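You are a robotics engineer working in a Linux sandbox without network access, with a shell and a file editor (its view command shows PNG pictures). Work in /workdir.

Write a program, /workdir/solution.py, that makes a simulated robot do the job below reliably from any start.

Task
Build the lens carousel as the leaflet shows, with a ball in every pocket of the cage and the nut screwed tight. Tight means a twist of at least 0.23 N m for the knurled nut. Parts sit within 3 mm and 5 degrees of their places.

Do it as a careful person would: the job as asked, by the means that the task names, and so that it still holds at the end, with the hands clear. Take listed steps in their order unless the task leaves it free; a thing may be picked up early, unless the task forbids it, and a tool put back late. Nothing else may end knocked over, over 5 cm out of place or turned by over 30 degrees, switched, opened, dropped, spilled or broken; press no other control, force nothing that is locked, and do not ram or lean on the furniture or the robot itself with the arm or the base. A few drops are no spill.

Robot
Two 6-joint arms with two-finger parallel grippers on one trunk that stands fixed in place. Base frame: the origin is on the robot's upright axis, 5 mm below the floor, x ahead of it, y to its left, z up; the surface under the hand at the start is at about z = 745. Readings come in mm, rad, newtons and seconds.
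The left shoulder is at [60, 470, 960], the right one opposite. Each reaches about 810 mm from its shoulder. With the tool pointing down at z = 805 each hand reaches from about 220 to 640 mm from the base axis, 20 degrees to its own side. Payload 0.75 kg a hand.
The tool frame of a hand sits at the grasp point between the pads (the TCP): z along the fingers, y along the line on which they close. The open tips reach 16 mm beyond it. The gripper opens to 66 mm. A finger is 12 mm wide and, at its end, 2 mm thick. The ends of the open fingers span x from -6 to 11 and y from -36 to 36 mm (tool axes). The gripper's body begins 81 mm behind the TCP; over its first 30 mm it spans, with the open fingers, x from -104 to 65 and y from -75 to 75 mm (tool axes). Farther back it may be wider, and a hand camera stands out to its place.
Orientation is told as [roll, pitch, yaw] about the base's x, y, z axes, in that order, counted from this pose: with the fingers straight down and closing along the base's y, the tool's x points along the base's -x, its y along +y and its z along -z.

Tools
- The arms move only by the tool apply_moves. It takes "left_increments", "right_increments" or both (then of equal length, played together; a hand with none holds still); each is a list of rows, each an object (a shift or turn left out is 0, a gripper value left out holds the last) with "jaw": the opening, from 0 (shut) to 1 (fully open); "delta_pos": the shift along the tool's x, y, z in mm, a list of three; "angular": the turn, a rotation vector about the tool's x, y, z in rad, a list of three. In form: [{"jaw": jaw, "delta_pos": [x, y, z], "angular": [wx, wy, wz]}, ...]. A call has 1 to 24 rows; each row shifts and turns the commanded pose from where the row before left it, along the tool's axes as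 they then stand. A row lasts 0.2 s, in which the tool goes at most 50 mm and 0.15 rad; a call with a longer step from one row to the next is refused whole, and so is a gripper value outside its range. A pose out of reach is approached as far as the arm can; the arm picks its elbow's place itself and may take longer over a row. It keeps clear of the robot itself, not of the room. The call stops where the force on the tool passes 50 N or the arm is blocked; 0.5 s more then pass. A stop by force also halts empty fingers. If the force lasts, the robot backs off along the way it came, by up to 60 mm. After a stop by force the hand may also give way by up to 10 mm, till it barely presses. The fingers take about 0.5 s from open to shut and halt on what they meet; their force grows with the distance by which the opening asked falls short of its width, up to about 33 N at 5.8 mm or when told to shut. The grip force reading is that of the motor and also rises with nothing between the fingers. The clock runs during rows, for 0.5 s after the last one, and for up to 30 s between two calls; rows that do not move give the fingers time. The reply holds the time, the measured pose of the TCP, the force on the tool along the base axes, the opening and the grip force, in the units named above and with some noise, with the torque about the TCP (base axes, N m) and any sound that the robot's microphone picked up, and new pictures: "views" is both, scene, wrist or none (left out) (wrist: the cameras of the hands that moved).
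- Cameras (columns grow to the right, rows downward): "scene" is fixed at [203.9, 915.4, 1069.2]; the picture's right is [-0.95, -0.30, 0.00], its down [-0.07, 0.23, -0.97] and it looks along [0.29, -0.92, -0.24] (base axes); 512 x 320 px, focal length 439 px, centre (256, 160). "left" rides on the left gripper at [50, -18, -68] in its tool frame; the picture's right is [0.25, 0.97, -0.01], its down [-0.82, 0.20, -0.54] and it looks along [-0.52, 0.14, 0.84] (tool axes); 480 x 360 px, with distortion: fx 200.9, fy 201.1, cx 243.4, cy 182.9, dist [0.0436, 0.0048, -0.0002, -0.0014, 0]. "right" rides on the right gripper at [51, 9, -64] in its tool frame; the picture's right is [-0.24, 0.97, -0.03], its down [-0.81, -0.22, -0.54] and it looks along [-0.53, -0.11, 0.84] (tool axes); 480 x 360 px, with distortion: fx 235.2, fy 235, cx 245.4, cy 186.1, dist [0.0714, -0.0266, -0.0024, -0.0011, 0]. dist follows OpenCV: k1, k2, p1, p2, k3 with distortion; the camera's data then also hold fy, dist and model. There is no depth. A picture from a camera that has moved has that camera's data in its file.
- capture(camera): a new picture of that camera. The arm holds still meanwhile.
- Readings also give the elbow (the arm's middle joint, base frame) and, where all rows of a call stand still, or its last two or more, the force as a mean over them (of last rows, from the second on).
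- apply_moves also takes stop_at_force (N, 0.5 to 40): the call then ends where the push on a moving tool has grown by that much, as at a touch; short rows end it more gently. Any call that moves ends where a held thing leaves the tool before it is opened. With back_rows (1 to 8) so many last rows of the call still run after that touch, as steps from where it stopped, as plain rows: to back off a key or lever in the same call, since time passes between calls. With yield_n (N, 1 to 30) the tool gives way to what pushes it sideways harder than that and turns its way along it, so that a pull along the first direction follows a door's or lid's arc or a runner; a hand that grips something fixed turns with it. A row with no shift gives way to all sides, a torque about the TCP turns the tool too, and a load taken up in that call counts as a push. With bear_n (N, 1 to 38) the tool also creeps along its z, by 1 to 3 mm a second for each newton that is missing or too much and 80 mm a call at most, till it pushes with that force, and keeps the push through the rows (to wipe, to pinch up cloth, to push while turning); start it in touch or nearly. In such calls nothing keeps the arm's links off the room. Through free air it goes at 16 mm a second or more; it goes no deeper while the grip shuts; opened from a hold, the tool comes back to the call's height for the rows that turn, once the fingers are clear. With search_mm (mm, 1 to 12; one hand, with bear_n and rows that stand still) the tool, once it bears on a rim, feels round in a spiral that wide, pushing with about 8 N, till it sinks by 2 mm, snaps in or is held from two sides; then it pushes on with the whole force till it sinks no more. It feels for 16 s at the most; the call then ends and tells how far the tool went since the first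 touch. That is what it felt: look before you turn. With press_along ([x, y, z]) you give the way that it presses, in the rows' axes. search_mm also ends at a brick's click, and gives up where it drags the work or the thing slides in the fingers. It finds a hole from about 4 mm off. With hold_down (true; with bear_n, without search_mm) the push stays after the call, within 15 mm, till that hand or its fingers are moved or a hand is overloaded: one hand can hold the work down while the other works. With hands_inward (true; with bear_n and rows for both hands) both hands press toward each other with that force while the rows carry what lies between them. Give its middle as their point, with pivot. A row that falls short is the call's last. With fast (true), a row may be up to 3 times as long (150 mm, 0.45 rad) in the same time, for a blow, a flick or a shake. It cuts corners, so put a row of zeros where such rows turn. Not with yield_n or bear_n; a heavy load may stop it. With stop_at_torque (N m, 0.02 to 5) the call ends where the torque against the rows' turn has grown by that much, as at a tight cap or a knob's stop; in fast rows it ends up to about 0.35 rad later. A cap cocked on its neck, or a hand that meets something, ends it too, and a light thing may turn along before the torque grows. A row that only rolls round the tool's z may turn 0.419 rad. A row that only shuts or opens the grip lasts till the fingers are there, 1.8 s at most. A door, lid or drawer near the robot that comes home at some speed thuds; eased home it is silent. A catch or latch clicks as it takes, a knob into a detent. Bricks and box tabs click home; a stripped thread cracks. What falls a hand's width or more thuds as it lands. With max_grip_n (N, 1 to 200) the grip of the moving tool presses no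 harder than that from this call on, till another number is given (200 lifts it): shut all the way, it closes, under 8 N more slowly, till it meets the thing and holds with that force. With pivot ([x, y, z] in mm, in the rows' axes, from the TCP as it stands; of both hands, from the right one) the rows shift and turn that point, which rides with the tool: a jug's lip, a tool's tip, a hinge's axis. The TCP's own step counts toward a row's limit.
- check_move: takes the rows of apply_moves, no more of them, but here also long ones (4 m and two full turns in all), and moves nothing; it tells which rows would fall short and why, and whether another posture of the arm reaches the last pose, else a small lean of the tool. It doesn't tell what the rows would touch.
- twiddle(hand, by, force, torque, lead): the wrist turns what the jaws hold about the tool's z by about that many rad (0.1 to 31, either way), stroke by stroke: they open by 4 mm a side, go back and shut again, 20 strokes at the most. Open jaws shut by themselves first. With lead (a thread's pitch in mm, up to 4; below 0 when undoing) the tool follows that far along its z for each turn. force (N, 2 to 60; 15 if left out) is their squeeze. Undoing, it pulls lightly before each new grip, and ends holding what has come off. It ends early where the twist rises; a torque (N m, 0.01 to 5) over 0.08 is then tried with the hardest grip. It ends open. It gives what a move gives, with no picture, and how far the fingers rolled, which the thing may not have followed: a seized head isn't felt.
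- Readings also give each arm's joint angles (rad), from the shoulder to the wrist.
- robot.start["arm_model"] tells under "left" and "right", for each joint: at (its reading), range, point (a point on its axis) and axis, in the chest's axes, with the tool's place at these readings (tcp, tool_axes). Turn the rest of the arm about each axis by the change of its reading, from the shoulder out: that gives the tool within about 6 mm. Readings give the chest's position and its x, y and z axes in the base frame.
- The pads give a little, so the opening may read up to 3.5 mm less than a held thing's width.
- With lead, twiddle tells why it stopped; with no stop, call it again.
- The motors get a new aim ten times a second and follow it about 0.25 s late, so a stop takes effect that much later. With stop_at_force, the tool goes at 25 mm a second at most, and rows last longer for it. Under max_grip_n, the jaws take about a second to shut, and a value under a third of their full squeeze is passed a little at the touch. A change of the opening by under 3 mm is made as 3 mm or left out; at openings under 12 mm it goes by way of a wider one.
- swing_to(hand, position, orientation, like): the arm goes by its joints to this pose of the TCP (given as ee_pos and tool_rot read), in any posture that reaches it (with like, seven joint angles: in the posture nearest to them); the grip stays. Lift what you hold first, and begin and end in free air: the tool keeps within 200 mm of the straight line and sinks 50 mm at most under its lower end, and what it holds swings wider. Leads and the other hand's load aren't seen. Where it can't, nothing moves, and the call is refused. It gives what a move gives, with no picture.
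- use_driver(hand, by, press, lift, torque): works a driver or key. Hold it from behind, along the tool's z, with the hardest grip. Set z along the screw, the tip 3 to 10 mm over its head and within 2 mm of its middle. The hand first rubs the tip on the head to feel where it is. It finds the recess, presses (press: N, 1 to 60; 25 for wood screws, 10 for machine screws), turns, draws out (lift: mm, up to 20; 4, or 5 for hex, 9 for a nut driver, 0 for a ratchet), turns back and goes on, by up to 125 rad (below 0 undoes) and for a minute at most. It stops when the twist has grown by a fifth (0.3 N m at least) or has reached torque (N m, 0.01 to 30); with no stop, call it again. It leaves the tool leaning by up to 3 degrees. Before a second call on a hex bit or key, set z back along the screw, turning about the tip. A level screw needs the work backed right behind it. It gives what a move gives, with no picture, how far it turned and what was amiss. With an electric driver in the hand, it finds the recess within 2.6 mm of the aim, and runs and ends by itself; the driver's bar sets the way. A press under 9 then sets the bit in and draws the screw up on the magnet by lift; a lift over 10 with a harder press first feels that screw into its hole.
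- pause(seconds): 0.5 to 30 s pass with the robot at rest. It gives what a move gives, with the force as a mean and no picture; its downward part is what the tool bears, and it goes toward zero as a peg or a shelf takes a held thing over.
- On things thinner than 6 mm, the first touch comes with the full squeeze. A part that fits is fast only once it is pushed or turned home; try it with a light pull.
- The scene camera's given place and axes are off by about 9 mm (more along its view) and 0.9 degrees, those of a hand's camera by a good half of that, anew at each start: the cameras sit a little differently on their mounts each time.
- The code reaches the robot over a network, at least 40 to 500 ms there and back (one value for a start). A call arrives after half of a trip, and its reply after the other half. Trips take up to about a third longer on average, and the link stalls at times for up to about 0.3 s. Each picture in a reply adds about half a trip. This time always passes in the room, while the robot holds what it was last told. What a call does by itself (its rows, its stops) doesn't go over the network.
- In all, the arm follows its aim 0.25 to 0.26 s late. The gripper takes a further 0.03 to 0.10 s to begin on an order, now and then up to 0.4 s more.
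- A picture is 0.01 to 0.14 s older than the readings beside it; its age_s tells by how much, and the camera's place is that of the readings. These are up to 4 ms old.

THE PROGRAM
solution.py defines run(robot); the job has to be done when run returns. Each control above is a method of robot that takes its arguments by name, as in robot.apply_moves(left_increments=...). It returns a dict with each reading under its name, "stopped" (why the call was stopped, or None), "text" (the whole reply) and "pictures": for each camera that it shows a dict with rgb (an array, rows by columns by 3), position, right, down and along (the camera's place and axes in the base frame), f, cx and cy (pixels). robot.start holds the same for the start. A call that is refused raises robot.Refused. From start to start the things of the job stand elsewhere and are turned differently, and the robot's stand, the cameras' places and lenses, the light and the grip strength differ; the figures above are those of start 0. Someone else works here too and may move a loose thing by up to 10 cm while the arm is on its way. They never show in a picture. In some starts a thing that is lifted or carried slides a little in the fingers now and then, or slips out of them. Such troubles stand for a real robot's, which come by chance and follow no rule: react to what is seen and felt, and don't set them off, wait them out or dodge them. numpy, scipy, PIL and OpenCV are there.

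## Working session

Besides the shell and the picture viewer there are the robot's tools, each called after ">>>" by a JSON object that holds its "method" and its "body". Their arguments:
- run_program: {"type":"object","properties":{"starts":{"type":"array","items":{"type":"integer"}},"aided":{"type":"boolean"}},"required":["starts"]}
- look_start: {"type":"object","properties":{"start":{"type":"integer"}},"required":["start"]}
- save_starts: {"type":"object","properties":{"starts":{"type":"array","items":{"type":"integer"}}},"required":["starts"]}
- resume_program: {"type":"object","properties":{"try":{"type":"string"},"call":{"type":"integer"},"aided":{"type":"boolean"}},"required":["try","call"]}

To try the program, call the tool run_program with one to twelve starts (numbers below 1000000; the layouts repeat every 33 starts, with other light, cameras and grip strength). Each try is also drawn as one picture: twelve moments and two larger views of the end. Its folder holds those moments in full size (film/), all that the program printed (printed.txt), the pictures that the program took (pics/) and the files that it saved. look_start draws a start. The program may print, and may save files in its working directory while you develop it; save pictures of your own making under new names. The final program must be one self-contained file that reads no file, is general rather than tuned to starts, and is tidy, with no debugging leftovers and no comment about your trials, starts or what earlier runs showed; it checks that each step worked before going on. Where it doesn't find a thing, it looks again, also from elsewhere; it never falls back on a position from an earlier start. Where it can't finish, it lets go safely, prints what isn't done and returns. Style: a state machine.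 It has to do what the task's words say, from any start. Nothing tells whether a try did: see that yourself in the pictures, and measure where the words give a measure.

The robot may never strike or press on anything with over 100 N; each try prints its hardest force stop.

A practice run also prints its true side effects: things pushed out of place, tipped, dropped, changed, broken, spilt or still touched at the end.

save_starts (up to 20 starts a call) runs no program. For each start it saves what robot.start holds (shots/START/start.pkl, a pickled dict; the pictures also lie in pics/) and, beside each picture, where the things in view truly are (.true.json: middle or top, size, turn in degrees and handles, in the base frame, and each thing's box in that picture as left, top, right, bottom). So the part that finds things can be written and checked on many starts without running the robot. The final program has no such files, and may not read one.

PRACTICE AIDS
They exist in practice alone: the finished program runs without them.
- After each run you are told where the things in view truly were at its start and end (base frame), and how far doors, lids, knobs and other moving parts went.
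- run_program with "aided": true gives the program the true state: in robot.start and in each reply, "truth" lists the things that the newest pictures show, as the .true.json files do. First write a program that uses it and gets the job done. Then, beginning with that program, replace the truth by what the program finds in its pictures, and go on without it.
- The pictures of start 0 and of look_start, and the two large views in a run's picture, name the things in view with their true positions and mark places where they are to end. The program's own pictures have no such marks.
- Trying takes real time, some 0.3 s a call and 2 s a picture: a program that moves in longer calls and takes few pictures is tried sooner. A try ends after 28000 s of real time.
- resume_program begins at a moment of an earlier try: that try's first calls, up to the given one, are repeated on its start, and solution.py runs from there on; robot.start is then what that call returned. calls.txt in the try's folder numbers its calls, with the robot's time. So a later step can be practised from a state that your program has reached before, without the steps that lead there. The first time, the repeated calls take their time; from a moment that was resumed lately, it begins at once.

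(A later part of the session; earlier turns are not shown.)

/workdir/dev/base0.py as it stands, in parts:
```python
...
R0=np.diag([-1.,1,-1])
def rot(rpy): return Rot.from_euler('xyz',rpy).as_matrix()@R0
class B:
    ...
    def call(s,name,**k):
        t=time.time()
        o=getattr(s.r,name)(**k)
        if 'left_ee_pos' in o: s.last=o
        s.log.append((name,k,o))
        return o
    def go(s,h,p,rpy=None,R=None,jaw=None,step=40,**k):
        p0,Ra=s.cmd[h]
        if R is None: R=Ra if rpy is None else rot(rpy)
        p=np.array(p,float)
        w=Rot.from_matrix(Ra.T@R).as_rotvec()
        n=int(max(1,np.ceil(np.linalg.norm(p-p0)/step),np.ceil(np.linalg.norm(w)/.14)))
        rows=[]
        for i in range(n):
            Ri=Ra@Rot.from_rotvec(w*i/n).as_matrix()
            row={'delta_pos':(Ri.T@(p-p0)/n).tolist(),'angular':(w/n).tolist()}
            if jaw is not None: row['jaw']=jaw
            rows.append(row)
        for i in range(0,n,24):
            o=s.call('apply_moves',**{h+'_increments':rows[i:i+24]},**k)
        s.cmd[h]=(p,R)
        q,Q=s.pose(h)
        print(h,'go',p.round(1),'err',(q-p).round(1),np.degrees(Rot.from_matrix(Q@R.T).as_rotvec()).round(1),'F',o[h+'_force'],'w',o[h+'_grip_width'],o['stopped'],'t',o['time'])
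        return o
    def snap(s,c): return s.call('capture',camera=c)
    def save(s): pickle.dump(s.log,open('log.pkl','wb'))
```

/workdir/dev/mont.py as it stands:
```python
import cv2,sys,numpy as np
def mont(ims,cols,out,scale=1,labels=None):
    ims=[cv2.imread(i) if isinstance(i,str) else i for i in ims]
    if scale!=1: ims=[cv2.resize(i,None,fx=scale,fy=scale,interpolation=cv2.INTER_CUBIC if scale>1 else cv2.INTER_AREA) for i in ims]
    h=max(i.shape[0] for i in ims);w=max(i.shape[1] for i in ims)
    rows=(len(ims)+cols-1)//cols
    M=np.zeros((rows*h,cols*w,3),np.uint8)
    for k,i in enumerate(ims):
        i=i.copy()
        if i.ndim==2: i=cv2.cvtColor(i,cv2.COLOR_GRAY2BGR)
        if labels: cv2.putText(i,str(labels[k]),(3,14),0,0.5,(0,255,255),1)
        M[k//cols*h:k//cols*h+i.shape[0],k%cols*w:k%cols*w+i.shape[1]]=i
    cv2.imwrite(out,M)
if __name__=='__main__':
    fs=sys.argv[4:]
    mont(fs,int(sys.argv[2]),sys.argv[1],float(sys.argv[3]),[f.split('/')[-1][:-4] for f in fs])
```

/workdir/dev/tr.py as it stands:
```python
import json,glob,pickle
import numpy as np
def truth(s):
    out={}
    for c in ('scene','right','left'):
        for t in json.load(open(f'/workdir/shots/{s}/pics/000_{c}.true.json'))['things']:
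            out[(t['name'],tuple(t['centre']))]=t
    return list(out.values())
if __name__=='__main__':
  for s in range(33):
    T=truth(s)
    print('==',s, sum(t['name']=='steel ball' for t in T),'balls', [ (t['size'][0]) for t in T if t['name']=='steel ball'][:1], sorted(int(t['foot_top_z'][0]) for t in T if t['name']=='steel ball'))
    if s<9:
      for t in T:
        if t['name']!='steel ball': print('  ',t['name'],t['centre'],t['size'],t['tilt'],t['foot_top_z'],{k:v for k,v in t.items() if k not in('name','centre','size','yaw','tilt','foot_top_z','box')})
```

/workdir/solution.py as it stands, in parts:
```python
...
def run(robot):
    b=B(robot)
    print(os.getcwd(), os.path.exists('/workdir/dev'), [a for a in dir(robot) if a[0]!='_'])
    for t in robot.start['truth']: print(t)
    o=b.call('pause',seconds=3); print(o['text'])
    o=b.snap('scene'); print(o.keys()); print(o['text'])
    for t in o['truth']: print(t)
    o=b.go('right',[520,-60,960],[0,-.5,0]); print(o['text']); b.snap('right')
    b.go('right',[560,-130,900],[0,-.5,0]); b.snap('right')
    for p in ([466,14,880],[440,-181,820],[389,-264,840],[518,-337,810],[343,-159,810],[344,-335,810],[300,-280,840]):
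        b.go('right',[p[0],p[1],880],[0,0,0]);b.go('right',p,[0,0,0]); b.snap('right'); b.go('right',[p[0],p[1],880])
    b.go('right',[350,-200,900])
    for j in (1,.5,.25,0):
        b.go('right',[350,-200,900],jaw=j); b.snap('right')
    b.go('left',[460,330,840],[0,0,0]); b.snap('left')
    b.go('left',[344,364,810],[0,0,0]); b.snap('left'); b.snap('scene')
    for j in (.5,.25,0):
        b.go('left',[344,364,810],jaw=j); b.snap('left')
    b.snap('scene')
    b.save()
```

View /workdir/tmp/a.png

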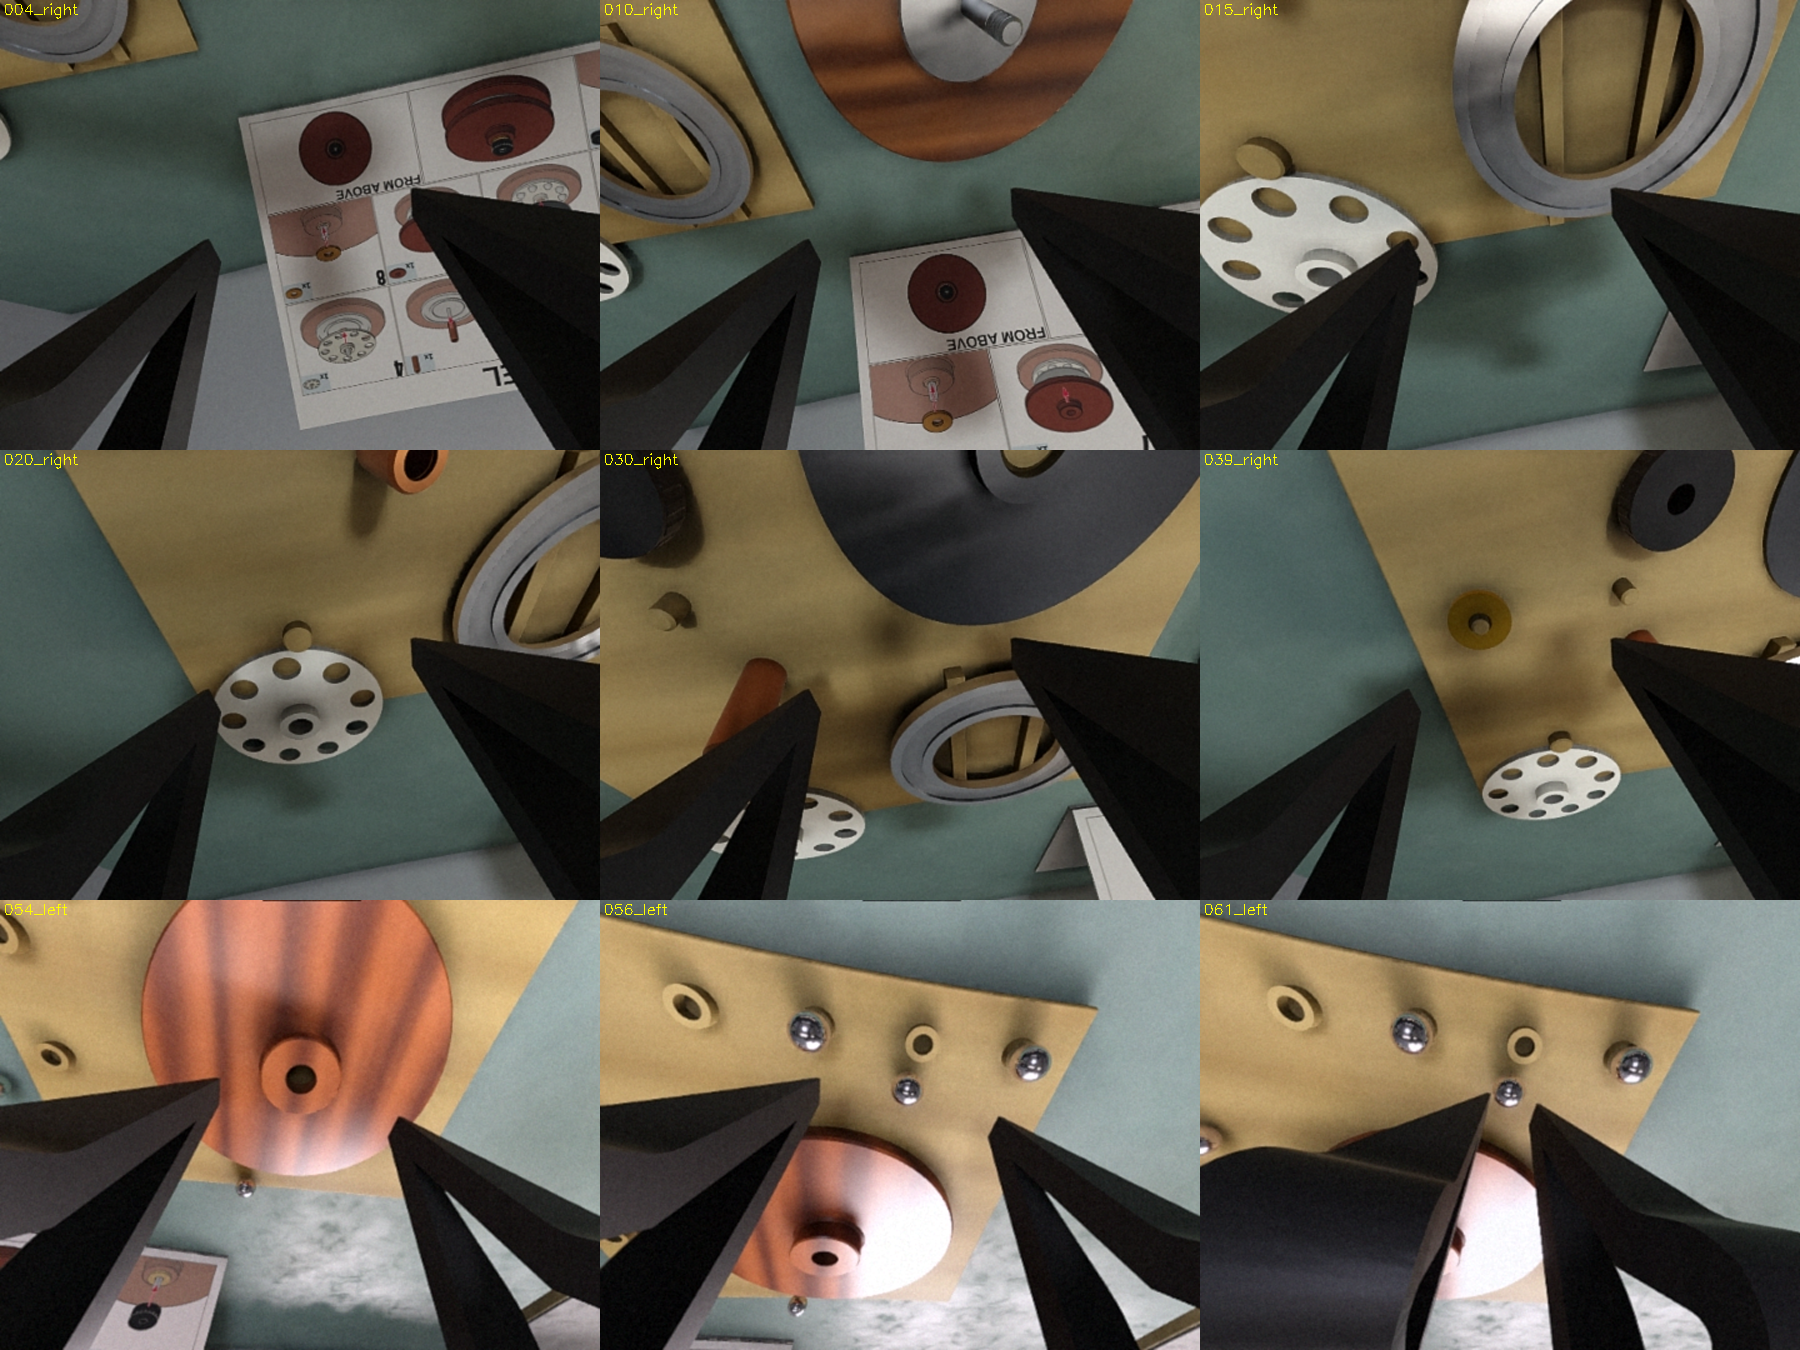

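```bash
cd /workdir
cat dev/base0.py > solution.py; cat >> solution.py <<'E'
def run(robot):
    b=B(robot); t0=time.time()
    T={t['name']:np.array(t['centre']) for t in robot.start['truth']}
    rng=np.random.default_rng(1)
    for h,sg,names in (('right',-1,['thrust disc','grooved race','ball cage','bronze bush','spindle base']),('left',1,['acacia platter','spindle base'])):
        home=b.cmd[h]
        S=np.array([60,470*sg])
        k=0
        while k<20:
            c=T[names[(k*len(names))//20]]
            az=np.arctan2(*(c[:2]-S)[::-1])
            yaw=az*rng.uniform(0,1)+rng.uniform(-.6,.6)
            R=Rot.from_euler('z',yaw).as_matrix()@Rot.from_euler('xy',[rng.uniform(-.1,.1),rng.uniform(-.4,.3)]).as_matrix()@R0
            d=rng.uniform(170,300)
            al=R@np.array([-.3,-.0,.95])
            p=c-al*d-R@np.array([50,0,-66])
            w=p-R[:,2]*200
            if p[2]<865 or np.linalg.norm(w-[*S,960])>590 or np.linalg.norm(w[:2]-S)<200 or p[0]<230: continue
            b.go(h,p,R=R); t1=time.time(); b.snap(h); k+=1
            print('pic',time.time()-t1,time.time()-t0)
        b.go(h,[380,60*sg,880],[0,0,-.8*sg])
        for ax in range(3):
            for d in (1,1,1,1,1,1,1,1,-1,-1,-1,-1,-1,-1,-1,-1,-1,-1):
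                e=np.zeros(3);e[ax]=d*1.5
                b.go(h,b.cmd[h][0]+e)
        print('small',time.time()-t0)
        for p in ([380,60*sg,880],[382,60*sg,880],[382,60*sg,875],[382,70*sg,900]):
            o=b.call('swing_to',hand=h,position=p,orientation=[0,0,-.8*sg]); print('swing',p,o['time'],o[h+'_ee_pos'],o[h+'_tool_rot'])
        b.cmd[h]=(np.array(p,float),rot([0,0,-.8*sg]))
        b.go(h,[300,300*sg,950],[0,0,0])
    b.save()
E
```

```text
(no output)
```

>>> {"method": "run_program", "body": {"starts": [1,3,4], "aided": true}}

```text
start 1: the program ran to its end; ended at 265 s after 200 calls; force stops 0; side effects: none; picture: runs/005_start1/film.png
truly, at the start (base frame, mm): spindle base middle [432.0, 71.0, 788.0], turned -33.0 degrees; grooved race middle [464.0, -134.0, 765.0], turned -96.0 degrees; bronze bush middle [280.0, -207.0, 776.0], turned -78.0 degrees; ball cage middle [318.0, -122.0, 760.0], turned -76.0 degrees; steel ball middle [333.0, 395.0, 762.0], turned -166.0 degrees; steel ball middle [481.0, 252.0, 762.0], turned 3.0 degrees; steel ball middle [568.0, 295.0, 762.0], turned 49.0 degrees; steel ball middle [359.0, 330.0, 762.0], turned 54.0 degrees; steel ball middle [323.0, 296.0, 762.0], turned 21.0 degrees; steel ball middle [374.0, 249.0, 762.0], turned -4.0 degrees; steel ball middle [546.0, 262.0, 762.0], turned 95.0 degrees; steel ball middle [537.0, 224.0, 762.0], turned -75.0 degrees; steel ball middle [449.0, 251.0, 762.0], turned -176.0 degrees; thrust disc middle [449.0, -287.0, 759.0], turned -113.0 degrees; acacia platter middle [463.0, 365.0, 767.0], turned -147.0 degrees; brass washer middle [329.0, -312.0, 762.0], turned -96.0 degrees
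truly, at the end (base frame, mm): spindle base middle [432.0, 71.0, 788.0], turned -33.0 degrees; grooved race middle [464.0, -134.0, 765.0], turned -96.0 degrees; bronze bush middle [280.0, -207.0, 776.0], turned -78.0 degrees; ball cage middle [318.0, -122.0, 760.0], turned -76.0 degrees; steel ball middle [333.0, 395.0, 762.0], turned -166.0 degrees; steel ball middle [481.0, 252.0, 762.0], turned 3.0 degrees; steel ball middle [568.0, 295.0, 762.0], turned 49.0 degrees; steel ball middle [359.0, 330.0, 762.0], turned 54.0 degrees; steel ball middle [323.0, 296.0, 762.0], turned 21.0 degrees; steel ball middle [374.0, 249.0, 762.0], turned -4.0 degrees; steel ball middle [546.0, 262.0, 762.0], turned 95.0 degrees; steel ball middle [537.0, 224.0, 762.0], turned -75.0 degrees; steel ball middle [449.0, 251.0, 762.0], turned -176.0 degrees; thrust disc middle [449.0, -287.0, 759.0], turned -113.0 degrees; acacia platter middle [463.0, 365.0, 767.0], turned -147.0 degrees; brass washer middle [329.0, -312.0, 762.0], turned -96.0 degrees
 1.1] [ 0.1 -0.2  0.2] F [-2.0, 4.5, 0.2] w 66.1 None t 232.1
left go [377.   58.5 880. ] err [2.4 2.7 0.9] [ 0.1 -0.2  0.2] F [-2.6, 3.3, 0.2] w 66.1 None t 233.5
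left go [377.  57. 880.] err [3.2 2.3 0.9] [ 0.1 -0.2  0.2] F [-1.6, 3.7, -0.2] w 66.1 None t 234.7
left go [377.   57.  881.5] err [ 2.7  2.3 -0.6] [ 0.2 -0.2  0.2] F [-1.3, 2.1, -0.6] w 66.1 None t 236.0
left go [377.  57. 883.] err [ 3.2  2.1 -0.3] [ 0.2 -0.2  0.2] F [-2.4, 2.9, -0.4] w 66.1 None t 237.2
left go [377.   57.  884.5] err [ 2.8  2.1 -1.8] [ 0.3 -0.1  0.2] F [-1.3, 2.2, -0.2] w 66.1 None t 238.5
left go [377.  57. 886.] err [ 2.9  2.2 -2.5] [ 0.3 -0.1  0.2] F [-1.3, 2.0, -0.5] w 66.1 None t 239.7
left go [377.   57.  887.5] err [ 2.4  2.9 -3.9] [0.5 0.1 0.2] F [-1.7, 2.6, -1.3] w 66.1 None t 241.0
left go [377.  57. 889.] err [ 2.   3.1 -4.6] [0.6 0.2 0.2] F [-1.1, 2.2, -0.3] w 66.1 None t 242.2
left go [377.   57.  890.5] err [ 1.9  3.3 -6. ] [0.6 0.2 0.2] F [-2.1, 1.5, -0.4] w 66.1 None t 243.4
left go [377.  57. 892.] err [ 2.2  2.8 -5.3] [0.6 0.2 0.2] F [-0.7, 3.3, -1.3] w 66.1 None t 244.6
left go [377.   57.  890.5] err [ 2.2  2.8 -3.7] [0.6 0.2 0.2] F [0.4, 0.3, 0.2] w 66.1 None t 245.9
left go [377.  57. 889.] err [ 2.1  2.7 -2.2] [0.6 0.2 0.2] F [-2.0, 2.5, 0.2] w 66.1 None t 247.1
left go [377.   57.  887.5] err [ 3.   1.4 -0.5] [ 0.4 -0.   0.3] F [0.6, -0.6, 0.1] w 66.1 None t 248.2
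left go [377.  57. 886.] err [3.2 1.2 1. ] [ 0.3 -0.1  0.3] F [-0.2, 0.6, 1.4] w 66.1 None t 249.6
left go [377.   57.  884.5] err [3.4 0.4 2.5] [ 0.1 -0.3  0.2] F [0.8, -0.3, 1.5] w 66.1 None t 250.9
left go [377.  57. 883.] err [3.7 0.4 3. ] [ 0.  -0.3  0.2] F [0.7, -0.3, 0.9] w 66.1 None t 252.1
left go [377.   57.  881.5] err [4.  0.  4.1] [-0.2 -0.4  0.2] F [1.1, -0.6, 1.4] w 66.1 None t 253.3
left go [377.  57. 880.] err [3.8 0.2 4.3] [-0.2 -0.4  0.2] F [1.2, -0.4, -0.1] w 66.1 None t 254.6
left go [377.   57.  878.5] err [3.9 0.1 4.6] [-0.2 -0.4  0.2] F [0.3, 0.5, 1.3] w 66.1 None t 255.8
left go [377.  57. 877.] err [3.4 0.3 4.8] [-0.2 -0.4  0.2] F [0.0, 0.0, 0.6] w 66.1 None t 257.1
small 136.81079149246216
swing [380, 60, 880] 258.3 [377.5, 59.9, 875.8] [0.0, 0.009, -0.797]
swing [382, 60, 880] 259.6 [379.4, 61.5, 874.5] [0.0, 0.011, -0.797]
swing [382, 60, 875] 260.8 [379.8, 60.7, 871.6] [0.0, 0.009, -0.797]
swing [382, 70, 900] 262.1 [379.3, 71.2, 880.1] [0.003, 0.035, -0.798]
left go [300. 300. 950.] err [ 1.4 -0.8 -6.5] [ 0.6  0.8 -0.3] F [2.6, -1.7, -0.8] w 66.1 None t 264.6

start 3: the program ran to its end; ended at 209 s after 200 calls; force stops 0; side effects: none; picture: runs/005_start3/film.png
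truly, at the start (base frame, mm): spindle base middle [491.0, -1.0, 792.0], turned -42.0 degrees; grooved race middle [503.0, -212.0, 769.0], turned 112.0 degrees; bronze bush middle [288.0, -279.0, 781.0], turned 93.0 degrees; ball cage middle [553.0, -420.0, 765.0], turned -12.0 degrees; steel ball middle [352.0, 418.0, 766.0], turned 60.0 degrees; steel ball middle [386.0, 341.0, 766.0], turned -50.0 degrees; steel ball middle [367.0, 288.0, 766.0], turned 128.0 degrees; steel ball middle [320.0, 172.0, 766.0], turned 137.0 degrees; steel ball middle [365.0, 260.0, 766.0], turned -177.0 degrees; steel ball middle [382.0, 179.0, 766.0], turned 4.0 degrees; steel ball middle [345.0, 221.0, 766.0], turned -139.0 degrees; steel ball middle [523.0, 137.0, 766.0], turned 158.0 degrees; steel ball middle [624.0, 217.0, 757.0], turned -67.0 degrees; thrust disc middle [363.0, -194.0, 764.0], turned 7.0 degrees; acacia platter middle [491.0, 286.0, 771.0], turned -90.0 degrees; brass washer middle [377.0, -380.0, 767.0], turned -75.0 degrees
truly, at the end (base frame, mm): spindle base middle [491.0, -1.0, 792.0], turned -42.0 degrees; grooved race middle [503.0, -212.0, 769.0], turned 112.0 degrees; bronze bush middle [288.0, -279.0, 781.0], turned 93.0 degrees; ball cage middle [553.0, -420.0, 765.0], turned -12.0 degrees; steel ball middle [352.0, 418.0, 766.0], turned 60.0 degrees; steel ball middle [386.0, 341.0, 766.0], turned -50.0 degrees; steel ball middle [367.0, 288.0, 766.0], turned 128.0 degrees; steel ball middle [320.0, 172.0, 766.0], turned 137.0 degrees; steel ball middle [365.0, 260.0, 766.0], turned -177.0 degrees; steel ball middle [382.0, 179.0, 766.0], turned 4.0 degrees; steel ball middle [345.0, 221.0, 766.0], turned -139.0 degrees; steel ball middle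 [523.0, 137.0, 766.0], turned 158.0 degrees; steel ball middle [624.0, 217.0, 757.0], turned -67.0 degrees; thrust disc middle [363.0, -194.0, 764.0], turned 7.0 degrees; acacia platter middle [491.0, 286.0, 771.0], turned -90.0 degrees; brass washer middle [377.0, -380.0, 767.0], turned -75.0 degrees
183.1
left go [377.   58.5 880. ] err [-1.   0.7  1.6] [-0.3  0.2 -0.1] F [-2.7, 3.5, -0.3] w 66.0 None t 184.1
left go [377.  57. 880.] err [-0.7  1.6  2.1] [-0.3  0.1  0.1] F [-2.8, 3.9, -0.5] w 66.0 None t 185.1
left go [377.   57.  881.5] err [-0.5  1.   1.8] [-0.3  0.1  0.1] F [-3.5, 4.4, -0.8] w 66.0 None t 186.1
left go [377.  57. 883.] err [-0.8  1.4  0.4] [-0.2  0.2  0.1] F [-2.8, 3.0, -0.8] w 66.0 None t 187.0
left go [377.   57.  884.5] err [-0.9  0.9  0.9] [-0.1  0.3  0.1] F [-3.1, 3.6, -0.4] w 66.0 None t 188.0
left go [377.  57. 886.] err [-1.2  1.2 -0.4] [-0.1  0.3 -0.1] F [-1.4, 2.4, -0.8] w 66.0 None t 189.0
left go [377.   57.  887.5] err [-0.8  0.6 -0.4] [-0.1  0.3 -0.1] F [-2.0, 3.1, -1.3] w 66.0 None t 190.0
left go [377.  57. 889.] err [-0.8  0.7 -1.6] [-0.1  0.3 -0.1] F [-1.5, 2.0, -0.7] w 66.0 None t 190.9
left go [377.   57.  890.5] err [-1.1  1.  -3.1] [ 0.   0.4 -0.1] F [-1.7, 2.6, -0.6] w 66.0 None t 191.9
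left go [377.  57. 892.] err [-1.5  1.5 -4. ] [ 0.3  0.5 -0.1] F [-1.1, 2.1, -1.0] w 66.0 None t 192.9
left go [377.   57.  890.5] err [-1.4  1.3 -2.3] [ 0.3  0.5 -0.1] F [-1.4, 1.9, -0.1] w 66.0 None t 193.9
left go [377.  57. 889.] err [-0.9  0.6 -0.8] [-0.   0.4 -0.1] F [-0.7, -0.7, 0.1] w 66.0 None t 194.8
left go [377.   57.  887.5] err [-0.7  0.4  0.7] [-0.1  0.3 -0.1] F [-0.5, -0.7, 0.7] w 66.0 None t 195.8
left go [377.  57. 886.] err [-0.1 -0.2  2.3] [-0.3  0.1 -0.1] F [0.0, 0.7, 1.0] w 66.0 None t 196.8
left go [377.   57.  884.5] err [ 0.2 -0.6  3.8] [-0.4  0.  -0.1] F [-0.6, 0.4, 0.7] w 66.0 None t 197.8
left go [377.  57. 883.] err [ 0.4 -0.9  4.5] [-0.5 -0.1 -0. ] F [-0.5, 0.7, 0.9] w 66.0 None t 198.7
left go [377.   57.  881.5] err [ 0.6 -1.2  6. ] [-0.6 -0.   0.1] F [0.7, -0.4, 0.7] w 66.0 None t 199.7
left go [377.  57. 880.] err [ 0.9 -1.3  6.1] [-0.7 -0.1  0.1] F [0.4, -0.8, 1.4] w 66.0 None t 200.7
left go [377.   57.  878.5] err [ 0.6 -1.2  5.8] [-0.7 -0.1  0.1] F [0.5, -0.3, 2.3] w 66.0 None t 201.7
left go [377.  57. 877.] err [ 1.  -1.3  5.6] [-0.7 -0.1  0.1] F [0.8, -0.3, 0.3] w 66.0 None t 202.7
small 109.96576142311096
swing [380, 60, 880] 203.7 [377.8, 59.8, 876.3] [-0.004, 0.005, -0.799]
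swing [382, 60, 880] 204.6 [378.3, 61.1, 873.5] [-0.002, 0.012, -0.799]
swing [382, 60, 875] 205.6 [378.7, 61.3, 869.8] [0.0, 0.016, -0.799]
swing [382, 70, 900] 206.7 [380.0, 71.0, 880.7] [0.002, 0.033, -0.798]
left go [300. 300. 950.] err [ 0.4 -1.7 -4.8] [ 0.5  0.7 -0.3] F [2.9, -1.4, -0.8] w 66.0 None t 208.8

start 4: the program ran to its end; ended at 198 s after 200 calls; force stops 0; side effects: none; picture: runs/005_start4/film.png
truly, at the start (base frame, mm): spindle base middle [428.0, -30.0, 782.0], turned -87.0 degrees; grooved race middle [438.0, -224.0, 760.0], turned 79.0 degrees; bronze bush middle [307.0, -267.0, 771.0], turned 121.0 degrees; ball cage middle [422.0, -400.0, 756.0], turned 171.0 degrees; steel ball middle [398.0, 155.0, 758.0], turned 91.0 degrees; steel ball middle [562.0, 79.0, 758.0], turned -178.0 degrees; steel ball middle [360.0, 240.0, 758.0], turned 33.0 degrees; steel ball middle [591.0, 200.0, 758.0], turned 92.0 degrees; steel ball middle [342.0, 135.0, 758.0], turned -36.0 degrees; steel ball middle [428.0, 121.0, 763.0], turned -21.0 degrees; steel ball middle [374.0, 314.0, 762.0], turned -175.0 degrees; steel ball middle [431.0, 222.0, 758.0], turned -41.0 degrees; steel ball middle [364.0, 205.0, 758.0], turned 61.0 degrees; thrust disc middle [317.0, -166.0, 755.0], turned 32.0 degrees; acacia platter middle [549.0, 339.0, 762.0], turned 133.0 degrees; knurled nut middle [357.0, -281.0, 758.0], turned 37.0 degrees
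truly, at the end (base frame, mm): spindle base middle [428.0, -30.0, 782.0], turned -87.0 degrees; grooved race middle [438.0, -224.0, 760.0], turned 79.0 degrees; bronze bush middle [307.0, -267.0, 771.0], turned 121.0 degrees; ball cage middle [422.0, -400.0, 756.0], turned 171.0 degrees; steel ball middle [398.0, 155.0, 758.0], turned 91.0 degrees; steel ball middle [562.0, 79.0, 758.0], turned -178.0 degrees; steel ball middle [360.0, 240.0, 758.0], turned 33.0 degrees; steel ball middle [591.0, 200.0, 758.0], turned 92.0 degrees; steel ball middle [342.0, 135.0, 758.0], turned -36.0 degrees; steel ball middle [428.0, 121.0, 763.0], turned -21.0 degrees; steel ball middle [374.0, 314.0, 762.0], turned -175.0 degrees; steel ball middle [431.0, 222.0, 758.0], turned -41.0 degrees; steel ball middle [364.0, 205.0, 758.0], turned 61.0 degrees; thrust disc middle [317.0, -166.0, 755.0], turned 32.0 degrees; acacia platter middle [549.0, 339.0, 762.0], turned 133.0 degrees; brass washer middle [269.0, -334.0, 758.0], turned -102.0 degrees
[-2.8, 5.1, -0.5] w 66.0 None t 173.2
left go [377.   58.5 880. ] err [-0.3  2.3  2. ] [-0.1 -0.1  0.1] F [-2.8, 4.4, -0.9] w 66.0 None t 174.1
left go [377.  57. 880.] err [0.  2.3 1.6] [-0.2 -0.2  0.1] F [-2.6, 4.7, -1.1] w 66.0 None t 175.1
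left go [377.   57.  881.5] err [0.1 2.2 1.4] [-0.2 -0.2  0.1] F [-3.8, 5.0, 0.1] w 66.0 None t 176.0
left go [377.  57. 883.] err [-0.1  2.6 -0.1] [-0.1 -0.1  0.1] F [-3.4, 3.9, -1.5] w 66.0 None t 176.9
left go [377.   57.  884.5] err [0.  2.3 0.1] [0. 0. 0.] F [-2.4, 4.1, -0.6] w 66.0 None t 177.8
left go [377.  57. 886.] err [0.5 1.4 1.2] [-0.1 -0.1 -0. ] F [-2.6, 4.6, -1.1] w 66.0 None t 178.7
left go [377.   57.  887.5] err [ 0.5  1.4 -0.3] [-0.1 -0.1 -0. ] F [-1.6, 0.9, -0.3] w 66.0 None t 179.6
left go [377.  57. 889.] err [ 0.1  1.3 -1.8] [-0.1 -0.1 -0. ] F [-1.1, 2.5, -0.4] w 66.0 None t 180.5
left go [377.   57.  890.5] err [ 0.   1.5 -1.8] [ 0.1  0.1 -0. ] F [-2.7, 3.4, -0.4] w 66.0 None t 181.5
left go [377.  57. 892.] err [-0.1  1.8 -2.6] [0.2 0.2 0.1] F [-2.2, 2.1, -0.6] w 66.0 None t 182.4
left go [377.   57.  890.5] err [0.5 1.  0.1] [0.  0.  0.1] F [-2.3, 3.4, -1.1] w 66.0 None t 183.3
left go [377.  57. 889.] err [0.7 0.8 1.6] [-0.  -0.   0.1] F [-1.6, 0.0, 0.4] w 66.0 None t 184.2
left go [377.   57.  887.5] err [ 1.3 -0.2  3.1] [-0.4 -0.2  0.1] F [-0.2, 0.7, 0.5] w 66.0 None t 185.1
left go [377.  57. 886.] err [ 1.9 -0.8  4.5] [-0.5 -0.3  0.1] F [1.7, -0.5, 1.0] w 66.0 None t 186.0
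left go [377.   57.  884.5] err [ 1.6 -0.5  4.6] [-0.5 -0.3  0.1] F [1.2, -1.1, 2.0] w 66.0 None t 186.9
left go [377.  57. 883.] err [ 1.5 -0.3  4.6] [-0.5 -0.3  0.1] F [1.0, 0.0, 0.9] w 66.0 None t 187.9
left go [377.   57.  881.5] err [ 1.9 -0.8  5.8] [-0.7 -0.5  0.1] F [1.1, -1.2, 0.9] w 66.0 None t 188.8
left go [377.  57. 880.] err [ 1.7 -0.7  5.5] [-0.5 -0.3  0.1] F [-0.8, -0.3, 0.7] w 66.0 None t 189.7
left go [377.   57.  878.5] err [ 2.2 -1.4  5.6] [-0.6 -0.5  0.1] F [0.8, -1.0, 0.7] w 66.0 None t 190.6
left go [377.  57. 877.] err [ 2.2 -1.5  5.8] [-0.6 -0.5  0.1] F [0.7, -0.7, 0.9] w 66.0 None t 191.5
small 108.57401990890503
swing [380, 60, 880] 192.4 [378.0, 59.5, 876.2] [0.002, 0.004, -0.799]
swing [382, 60, 880] 193.5 [378.4, 61.8, 873.3] [0.004, 0.014, -0.801]
swing [382, 60, 875] 194.5 [378.6, 61.5, 869.8] [0.004, 0.016, -0.801]
swing [382, 70, 900] 195.4 [380.9, 70.8, 881.5] [0.004, 0.031, -0.798]
left go [300. 300. 950.] err [-1.3  1.  -3.5] [ 0.4  0.7 -0. ] F [3.1, -1.1, -0.1] w 66.0 None t 197.7
```

```bash
cd /workdir; ls -la --time-style=full-iso runs/005_start*/printed.txt; grep -E "^pic|^small" runs/005_start1/printed.txt | sed -n '1,3p;19,23p'
cat > dev/kin.py <<'E'
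import numpy as np
from scipy.spatial.transform import Rotation as Rot
R0=np.diag([-1.,1,-1])
def rot(rpy): return Rot.from_euler('xyz',rpy).as_matrix()@R0
def rv(v): return Rot.from_rotvec(v).as_matrix()
def lg(R): return Rot.from_matrix(R).as_rotvec()
J6=[0,1,3,4,5,6]
class Kin:
    def __init__(s,start,h):
        m=start['arm_model'][h]; s.c=np.array(start['chest position'])
        s.at=np.array(m['at'])[J6]; s.pt=np.array(m['point'])[J6]+s.c; s.ax=np.array(m['axis'])[J6]; s.ax/=np.linalg.norm(s.ax,axis=1)[:,None]
        s.tcp=np.array(m['tcp'])+s.c; s.R=Rot.from_matrix(np.array(m['tool_axes']).T).as_matrix()
    def fk(s,q):
        R=np.eye(3);t=np.zeros(3);P=[];A=[]
        for i in range(6):
            P.append(R@s.pt[i]+t);A.append(R@s.ax[i])
            Q=rv(s.ax[i]*(q[i]-s.at[i])); t=t+R@(s.pt[i]-Q@s.pt[i]); R=R@Q
        p=R@s.tcp+t
        J=np.array([np.r_[np.cross(a,p-o),a] for a,o in zip(A,P)]).T
        s.P=np.array(P);s.A=np.array(A)
        return p,R@s.R,J
    def ik(s,p,R,q):
        q=q.copy()
        for i in range(30):
            a,A,J=s.fk(q); e=np.r_[p-a,lg(R@A.T)]
            q+=np.linalg.solve(J,e)
            if abs(e).max()<1e-6:break
        return q
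E
python3 - <<'E'
import sys;sys.path.insert(0,'/workdir/dev')
from kin import *
import pickle
np.set_printoptions(precision=1,suppress=True,linewidth=200)
import matplotlib; matplotlib.use('Agg'); import matplotlib.pyplot as plt
fig,ax=plt.subplots(6,2,figsize=(16,11))
for col,s in enumerate((1,4)):
  st=pickle.load(open(f'shots/{s}/start.pkl','rb')); L=pickle.load(open(f'runs/005_start{s}/log.pkl','rb'))
  for h in('right','left'):
    K=Kin(st,h); p=np.array(st[h+'_ee_pos']);R=rot(st[h+'_tool_rot']); E=[];fe=[];D=[];qp=K.at
    for n,k,o in L:
        if n=='apply_moves' and h+'_increments' in k:
            for r in k[h+'_increments']:
                p=p+R@r['delta_pos'];R=R@rv(r['angular'])
            q=np.array(o[h+'_joint angles'])[J6]
            a,A,_=K.fk(q); fe.append(a-o[h+'_ee_pos'])
            qc=K.ik(p,R,q); E.append((q-qc)*1000); D.append(np.sign(qc-qp)); qp=qc
        if n=='swing_to' and k['hand']==h: break
    print(s,h,'fk err',np.abs(fe).max(0))
    E=np.array(E);D=np.array(D)
    for j in range(6):
        x=np.arange(len(E))+(80 if h=='left' else 0)
        ax[j,col].plot(x,E[:,j],'k-',lw=.5); ax[j,col].scatter(x,E[:,j],c=D[:,j],cmap='bwr',s=10); ax[j,col].grid(True)
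plt.tight_layout();plt.savefig('tmp/a.png',dpi=90)
E
```

```text
-rw-r--r-- 1 agent agent 18091 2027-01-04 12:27:26.540857486 +0000 runs/005_start1/printed.txt
-rw-r--r-- 1 agent agent 18218 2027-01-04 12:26:59.787484691 +0000 runs/005_start3/printed.txt
-rw-r--r-- 1 agent agent 18280 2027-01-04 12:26:59.000096318 +0000 runs/005_start4/printed.txt
pic 0.5635881423950195 1.609178066253662
pic 0.546175479888916 2.9970459938049316
pic 0.4970283508300781 4.572737216949463
pic 0.6189494132995605 30.055251121520996
pic 0.5323050022125244 31.58600640296936
small 65.77545142173767
pic 0.5807440280914307 70.97152376174927
pic 0.6568598747253418 72.47847104072571Traceback (most recent call last):
  File "<stdin>", line 5, in <module>
ModuleNotFoundError: No module named 'matplotlib'
```

```bash
cd /workdir; pip list 2>/dev/null | head -30; which gcc g++; python3 - <<'E'
import sys;sys.path.insert(0,'/workdir/dev')
from kin import *
import pickle
np.set_printoptions(precision=1,suppress=True,linewidth=200)
for col,s in enumerate((1,3,4)):
  st=pickle.load(open(f'shots/{s}/start.pkl','rb')); L=pickle.load(open(f'runs/005_start{s}/log.pkl','rb'))
  for h in('right','left'):
    K=Kin(st,h); p=np.array(st[h+'_ee_pos']);R=rot(st[h+'_tool_rot']); E=[];fe=[];D=[];qp=K.at;Q=[];QC=[]
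    for n,k,o in L:
        if n=='apply_moves' and h+'_increments' in k:
            for r in k[h+'_increments']:
                qp=K.ik(p,R,qp)
                p=p+R@r['delta_pos'];R=R@rv(r['angular'])
            q=np.array(o[h+'_joint angles'])[J6]
            a,A,_=K.fk(q); fe.append(a-o[h+'_ee_pos'])
            qc=K.ik(p,R,q); E.append((q-qc)*1000); D.append((qc-qp)); Q.append(q);QC.append(qc)
        if n=='swing_to' and k['hand']==h: break
    E=np.array(E);D=np.array(D)
    print(s,h,'fk err',np.abs(fe).max(0))
    for nm,sg in (('+',1),('-',-1)):
        print('  ',nm,' '.join('%5.1f~%3.1f'%(E[:21][D[:21,j]*sg>.01,j].mean(),E[:21][D[:21,j]*sg>.01,j].std()) for j in range(6)))
    if s==1 and h=='right':
        Q=np.array(Q);QC=np.array(QC)
        for j in range(4):
            print('c',j,((QC[20:75,j]-QC[20,j])*1000).round().astype(int)); print('q',j,((Q[20:75,j]-QC[20,j])*1000).round().astype(int))
E
```

```text
1 right fk err [0.8 0.7 0.8]
   +  -4.0~3.0 -10.5~3.9  -7.1~1.8   1.2~4.6  -5.7~5.0  -9.8~3.1
   -  -1.8~1.8  14.9~5.0   8.9~7.3   9.8~6.1   5.6~4.4  -1.0~4.4
c 0 [  0  -2  -5  -7  -9 -11 -14 -16 -18 -16 -14 -11  -9  -7  -5  -2   0   2   5   6   8  10  12  13  15  17  18  17  15  13  12  10   8   6   5   3   1   1   1   1   1   1   1   1   1   1   1   1   1
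   1   1   1   1   1   1]
q 0 [ -4  -4  -6  -7  -9 -11 -14 -16 -18 -18 -18 -16 -14 -11  -9  -7  -4  -4   1   1   5   5   7   8  10  12  14  14  14  14  14  12   8   7   7   5   1   1   1   1   1   1   1   1   1   1   1   1   1
   1   1   1   1   1   1]
c 1 [  0   3   7  11  14  18  21  25  29  25  21  18  14  11   7   3   0  -3  -7  -2   2   7  11  16  20  25  30  25  20  16  11   7   2  -2  -7 -11 -16 -17 -19 -20 -22 -24 -25 -27 -28 -27 -25 -24 -22
 -20 -19 -17 -16 -14 -12]
q 1 [-14  -6  -2   0   5   8  12  15  19  21  21  21  21  21  21  21  21  21  17  15  15  15  15  15  14  17  22  22  22  22  22  22  22  21  17  12   7   7   7   3   1  -4  -4  -4  -4  -4  -4  -4  -4
  -4  -4  -4  -4  -4  -4]
c 2 [  0  -6 -13 -19 -26 -32 -39 -45 -52 -45 -39 -32 -26 -19 -13  -6   0   6  12   4  -4 -12 -20 -28 -37 -45 -54 -45 -37 -28 -20 -12  -4   4  12  20  28  26  24  21  19  16  14  11   9  11  14  16  19
  21  24  26  28  31  33]
q 2 [ 16   0  -8 -12 -21 -26 -31 -40 -43 -47 -45 -40 -31 -28 -26 -22 -10  -3   4   6   0 -10 -19 -21 -35 -42 -49 -49 -49 -36 -35 -24 -14  -5  -1   9  20  20  20  20  20  20  20  16  11  11  11  11  11
  11  13  21  21  21  27]
c 3 [0 0 0 0 0 0 0 0 0 0 0 0 0 0 0 0 0 0 0 0 0 0 0 0 0 0 0 0 0 0 0 0 0 0 0 0 0 0 0 0 0 0 0 0 0 0 0 0 0 0 0 0 0 0 0]
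q 3 [2 2 3 3 3 3 3 3 3 3 3 3 3 3 3 3 3 3 3 3 3 3 3 3 3 3 3 3 3 3 3 3 3 3 3 3 3 3 3 3 3 3 3 3 3 3 3 3 3 3 3 3 3 3 3]
1 left fk err [0.7 0.7 0.8]
   +  -1.7~2.4  -3.8~2.2 -11.2~1.7  -0.6~5.5  -0.7~3.2  -5.8~4.2
   -   0.7~2.1  21.0~3.0   4.2~3.3   9.2~6.5   7.9~2.1   2.3~3.4
3 right fk err [1.  0.6 0.8]
   +  -2.0~2.4  -7.6~5.4  -8.3~6.5  -1.2~4.3  -5.6~6.5  -6.8~5.0
   -   1.3~1.6  18.1~9.0  14.0~8.7   9.8~4.6   6.2~5.8   4.1~4.3
3 left fk err [0.6 0.7 1. ]
   +   0.6~0.9  -6.3~3.3  -6.6~2.4   5.5~3.9  -2.6~8.0  -9.0~1.6
   -   0.6~3.0  23.1~3.0   8.9~8.5  11.6~3.5   6.1~2.7  -0.2~4.4
4 right fk err [0.7 0.6 0.7]
   + -25.5~44.7 -22.0~42.3  18.9~69.4  -1.4~16.4 -21.9~55.3 -59.4~163.8
   -  -4.7~25.6  -4.7~46.7  33.7~67.4  25.1~46.0 -18.8~63.1 -96.0~214.4
4 left fk err [0.7 0.7 1. ]
   +  -0.6~4.0 -10.2~5.4  -2.2~2.9   2.8~9.4  -5.5~6.5  -5.5~4.0
   -  -1.5~2.1  19.5~9.2  12.1~10.1   9.0~9.1   5.0~3.7   0.7~5.2which: no gcc in (/usr/local/sbin:/usr/local/bin:/usr/sbin:/usr/bin:/sbin:/bin)
which: no g++ in (/usr/local/sbin:/usr/local/bin:/usr/sbin:/usr/bin:/sbin:/bin)
```

```bash
cd /workdir
python3 - <<'E'
import sys;sys.path.insert(0,'/workdir/dev')
from mont import *
import pickle
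L=pickle.load(open('runs/005_start3/log.pkl','rb'))
P=[list(o['pictures'].values())[0]['rgb'][:,:,::-1] for n,k,o in L if n=='capture']
I=[0,2,5,7,9,12,14,16,17,19,21,24,28,31,34,38]
mont([P[i] for i in I],4,'tmp/a.png',1,I)
E
```

```text
(no output)
```

View /workdir/tmp/a.png

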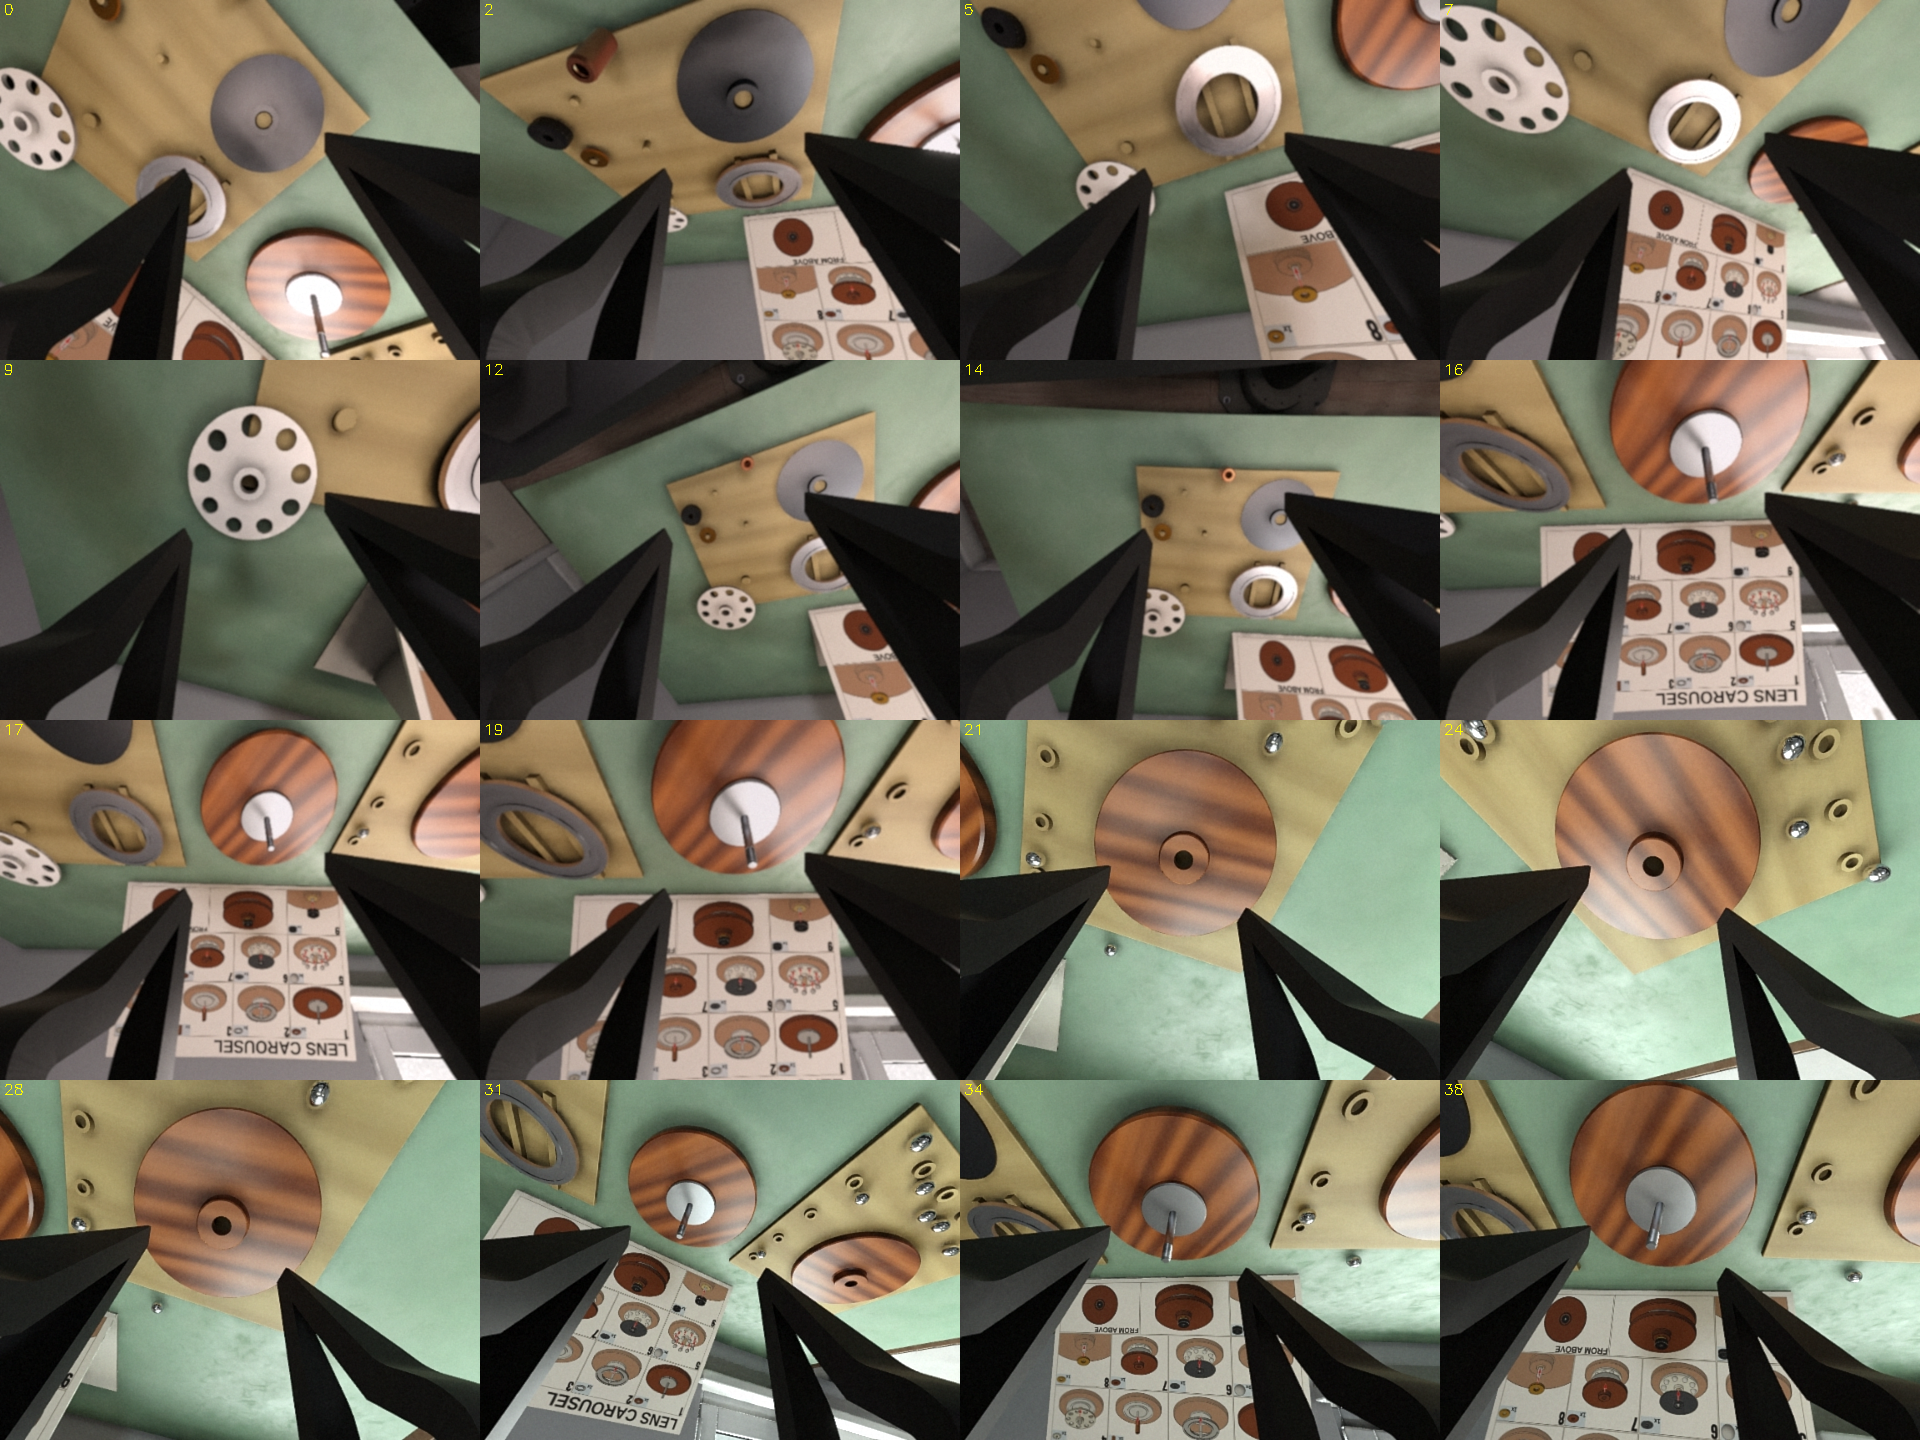

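```bash
cd /workdir; python3 - <<'E'
import sys;sys.path.insert(0,'/workdir/dev')
from mont import *
import pickle
def g(a,gm=.5): return (255*(a/255.)**gm).astype(np.uint8)
P='runs/004_start0/pics/'
mont([g(cv2.imread(P+f+'.png'))[100:,:] for f in('044_right','047_right','049_right','056_left','059_left','064_left')],2,'tmp/a.png',1.7)
E
```

```text
(no output)
```

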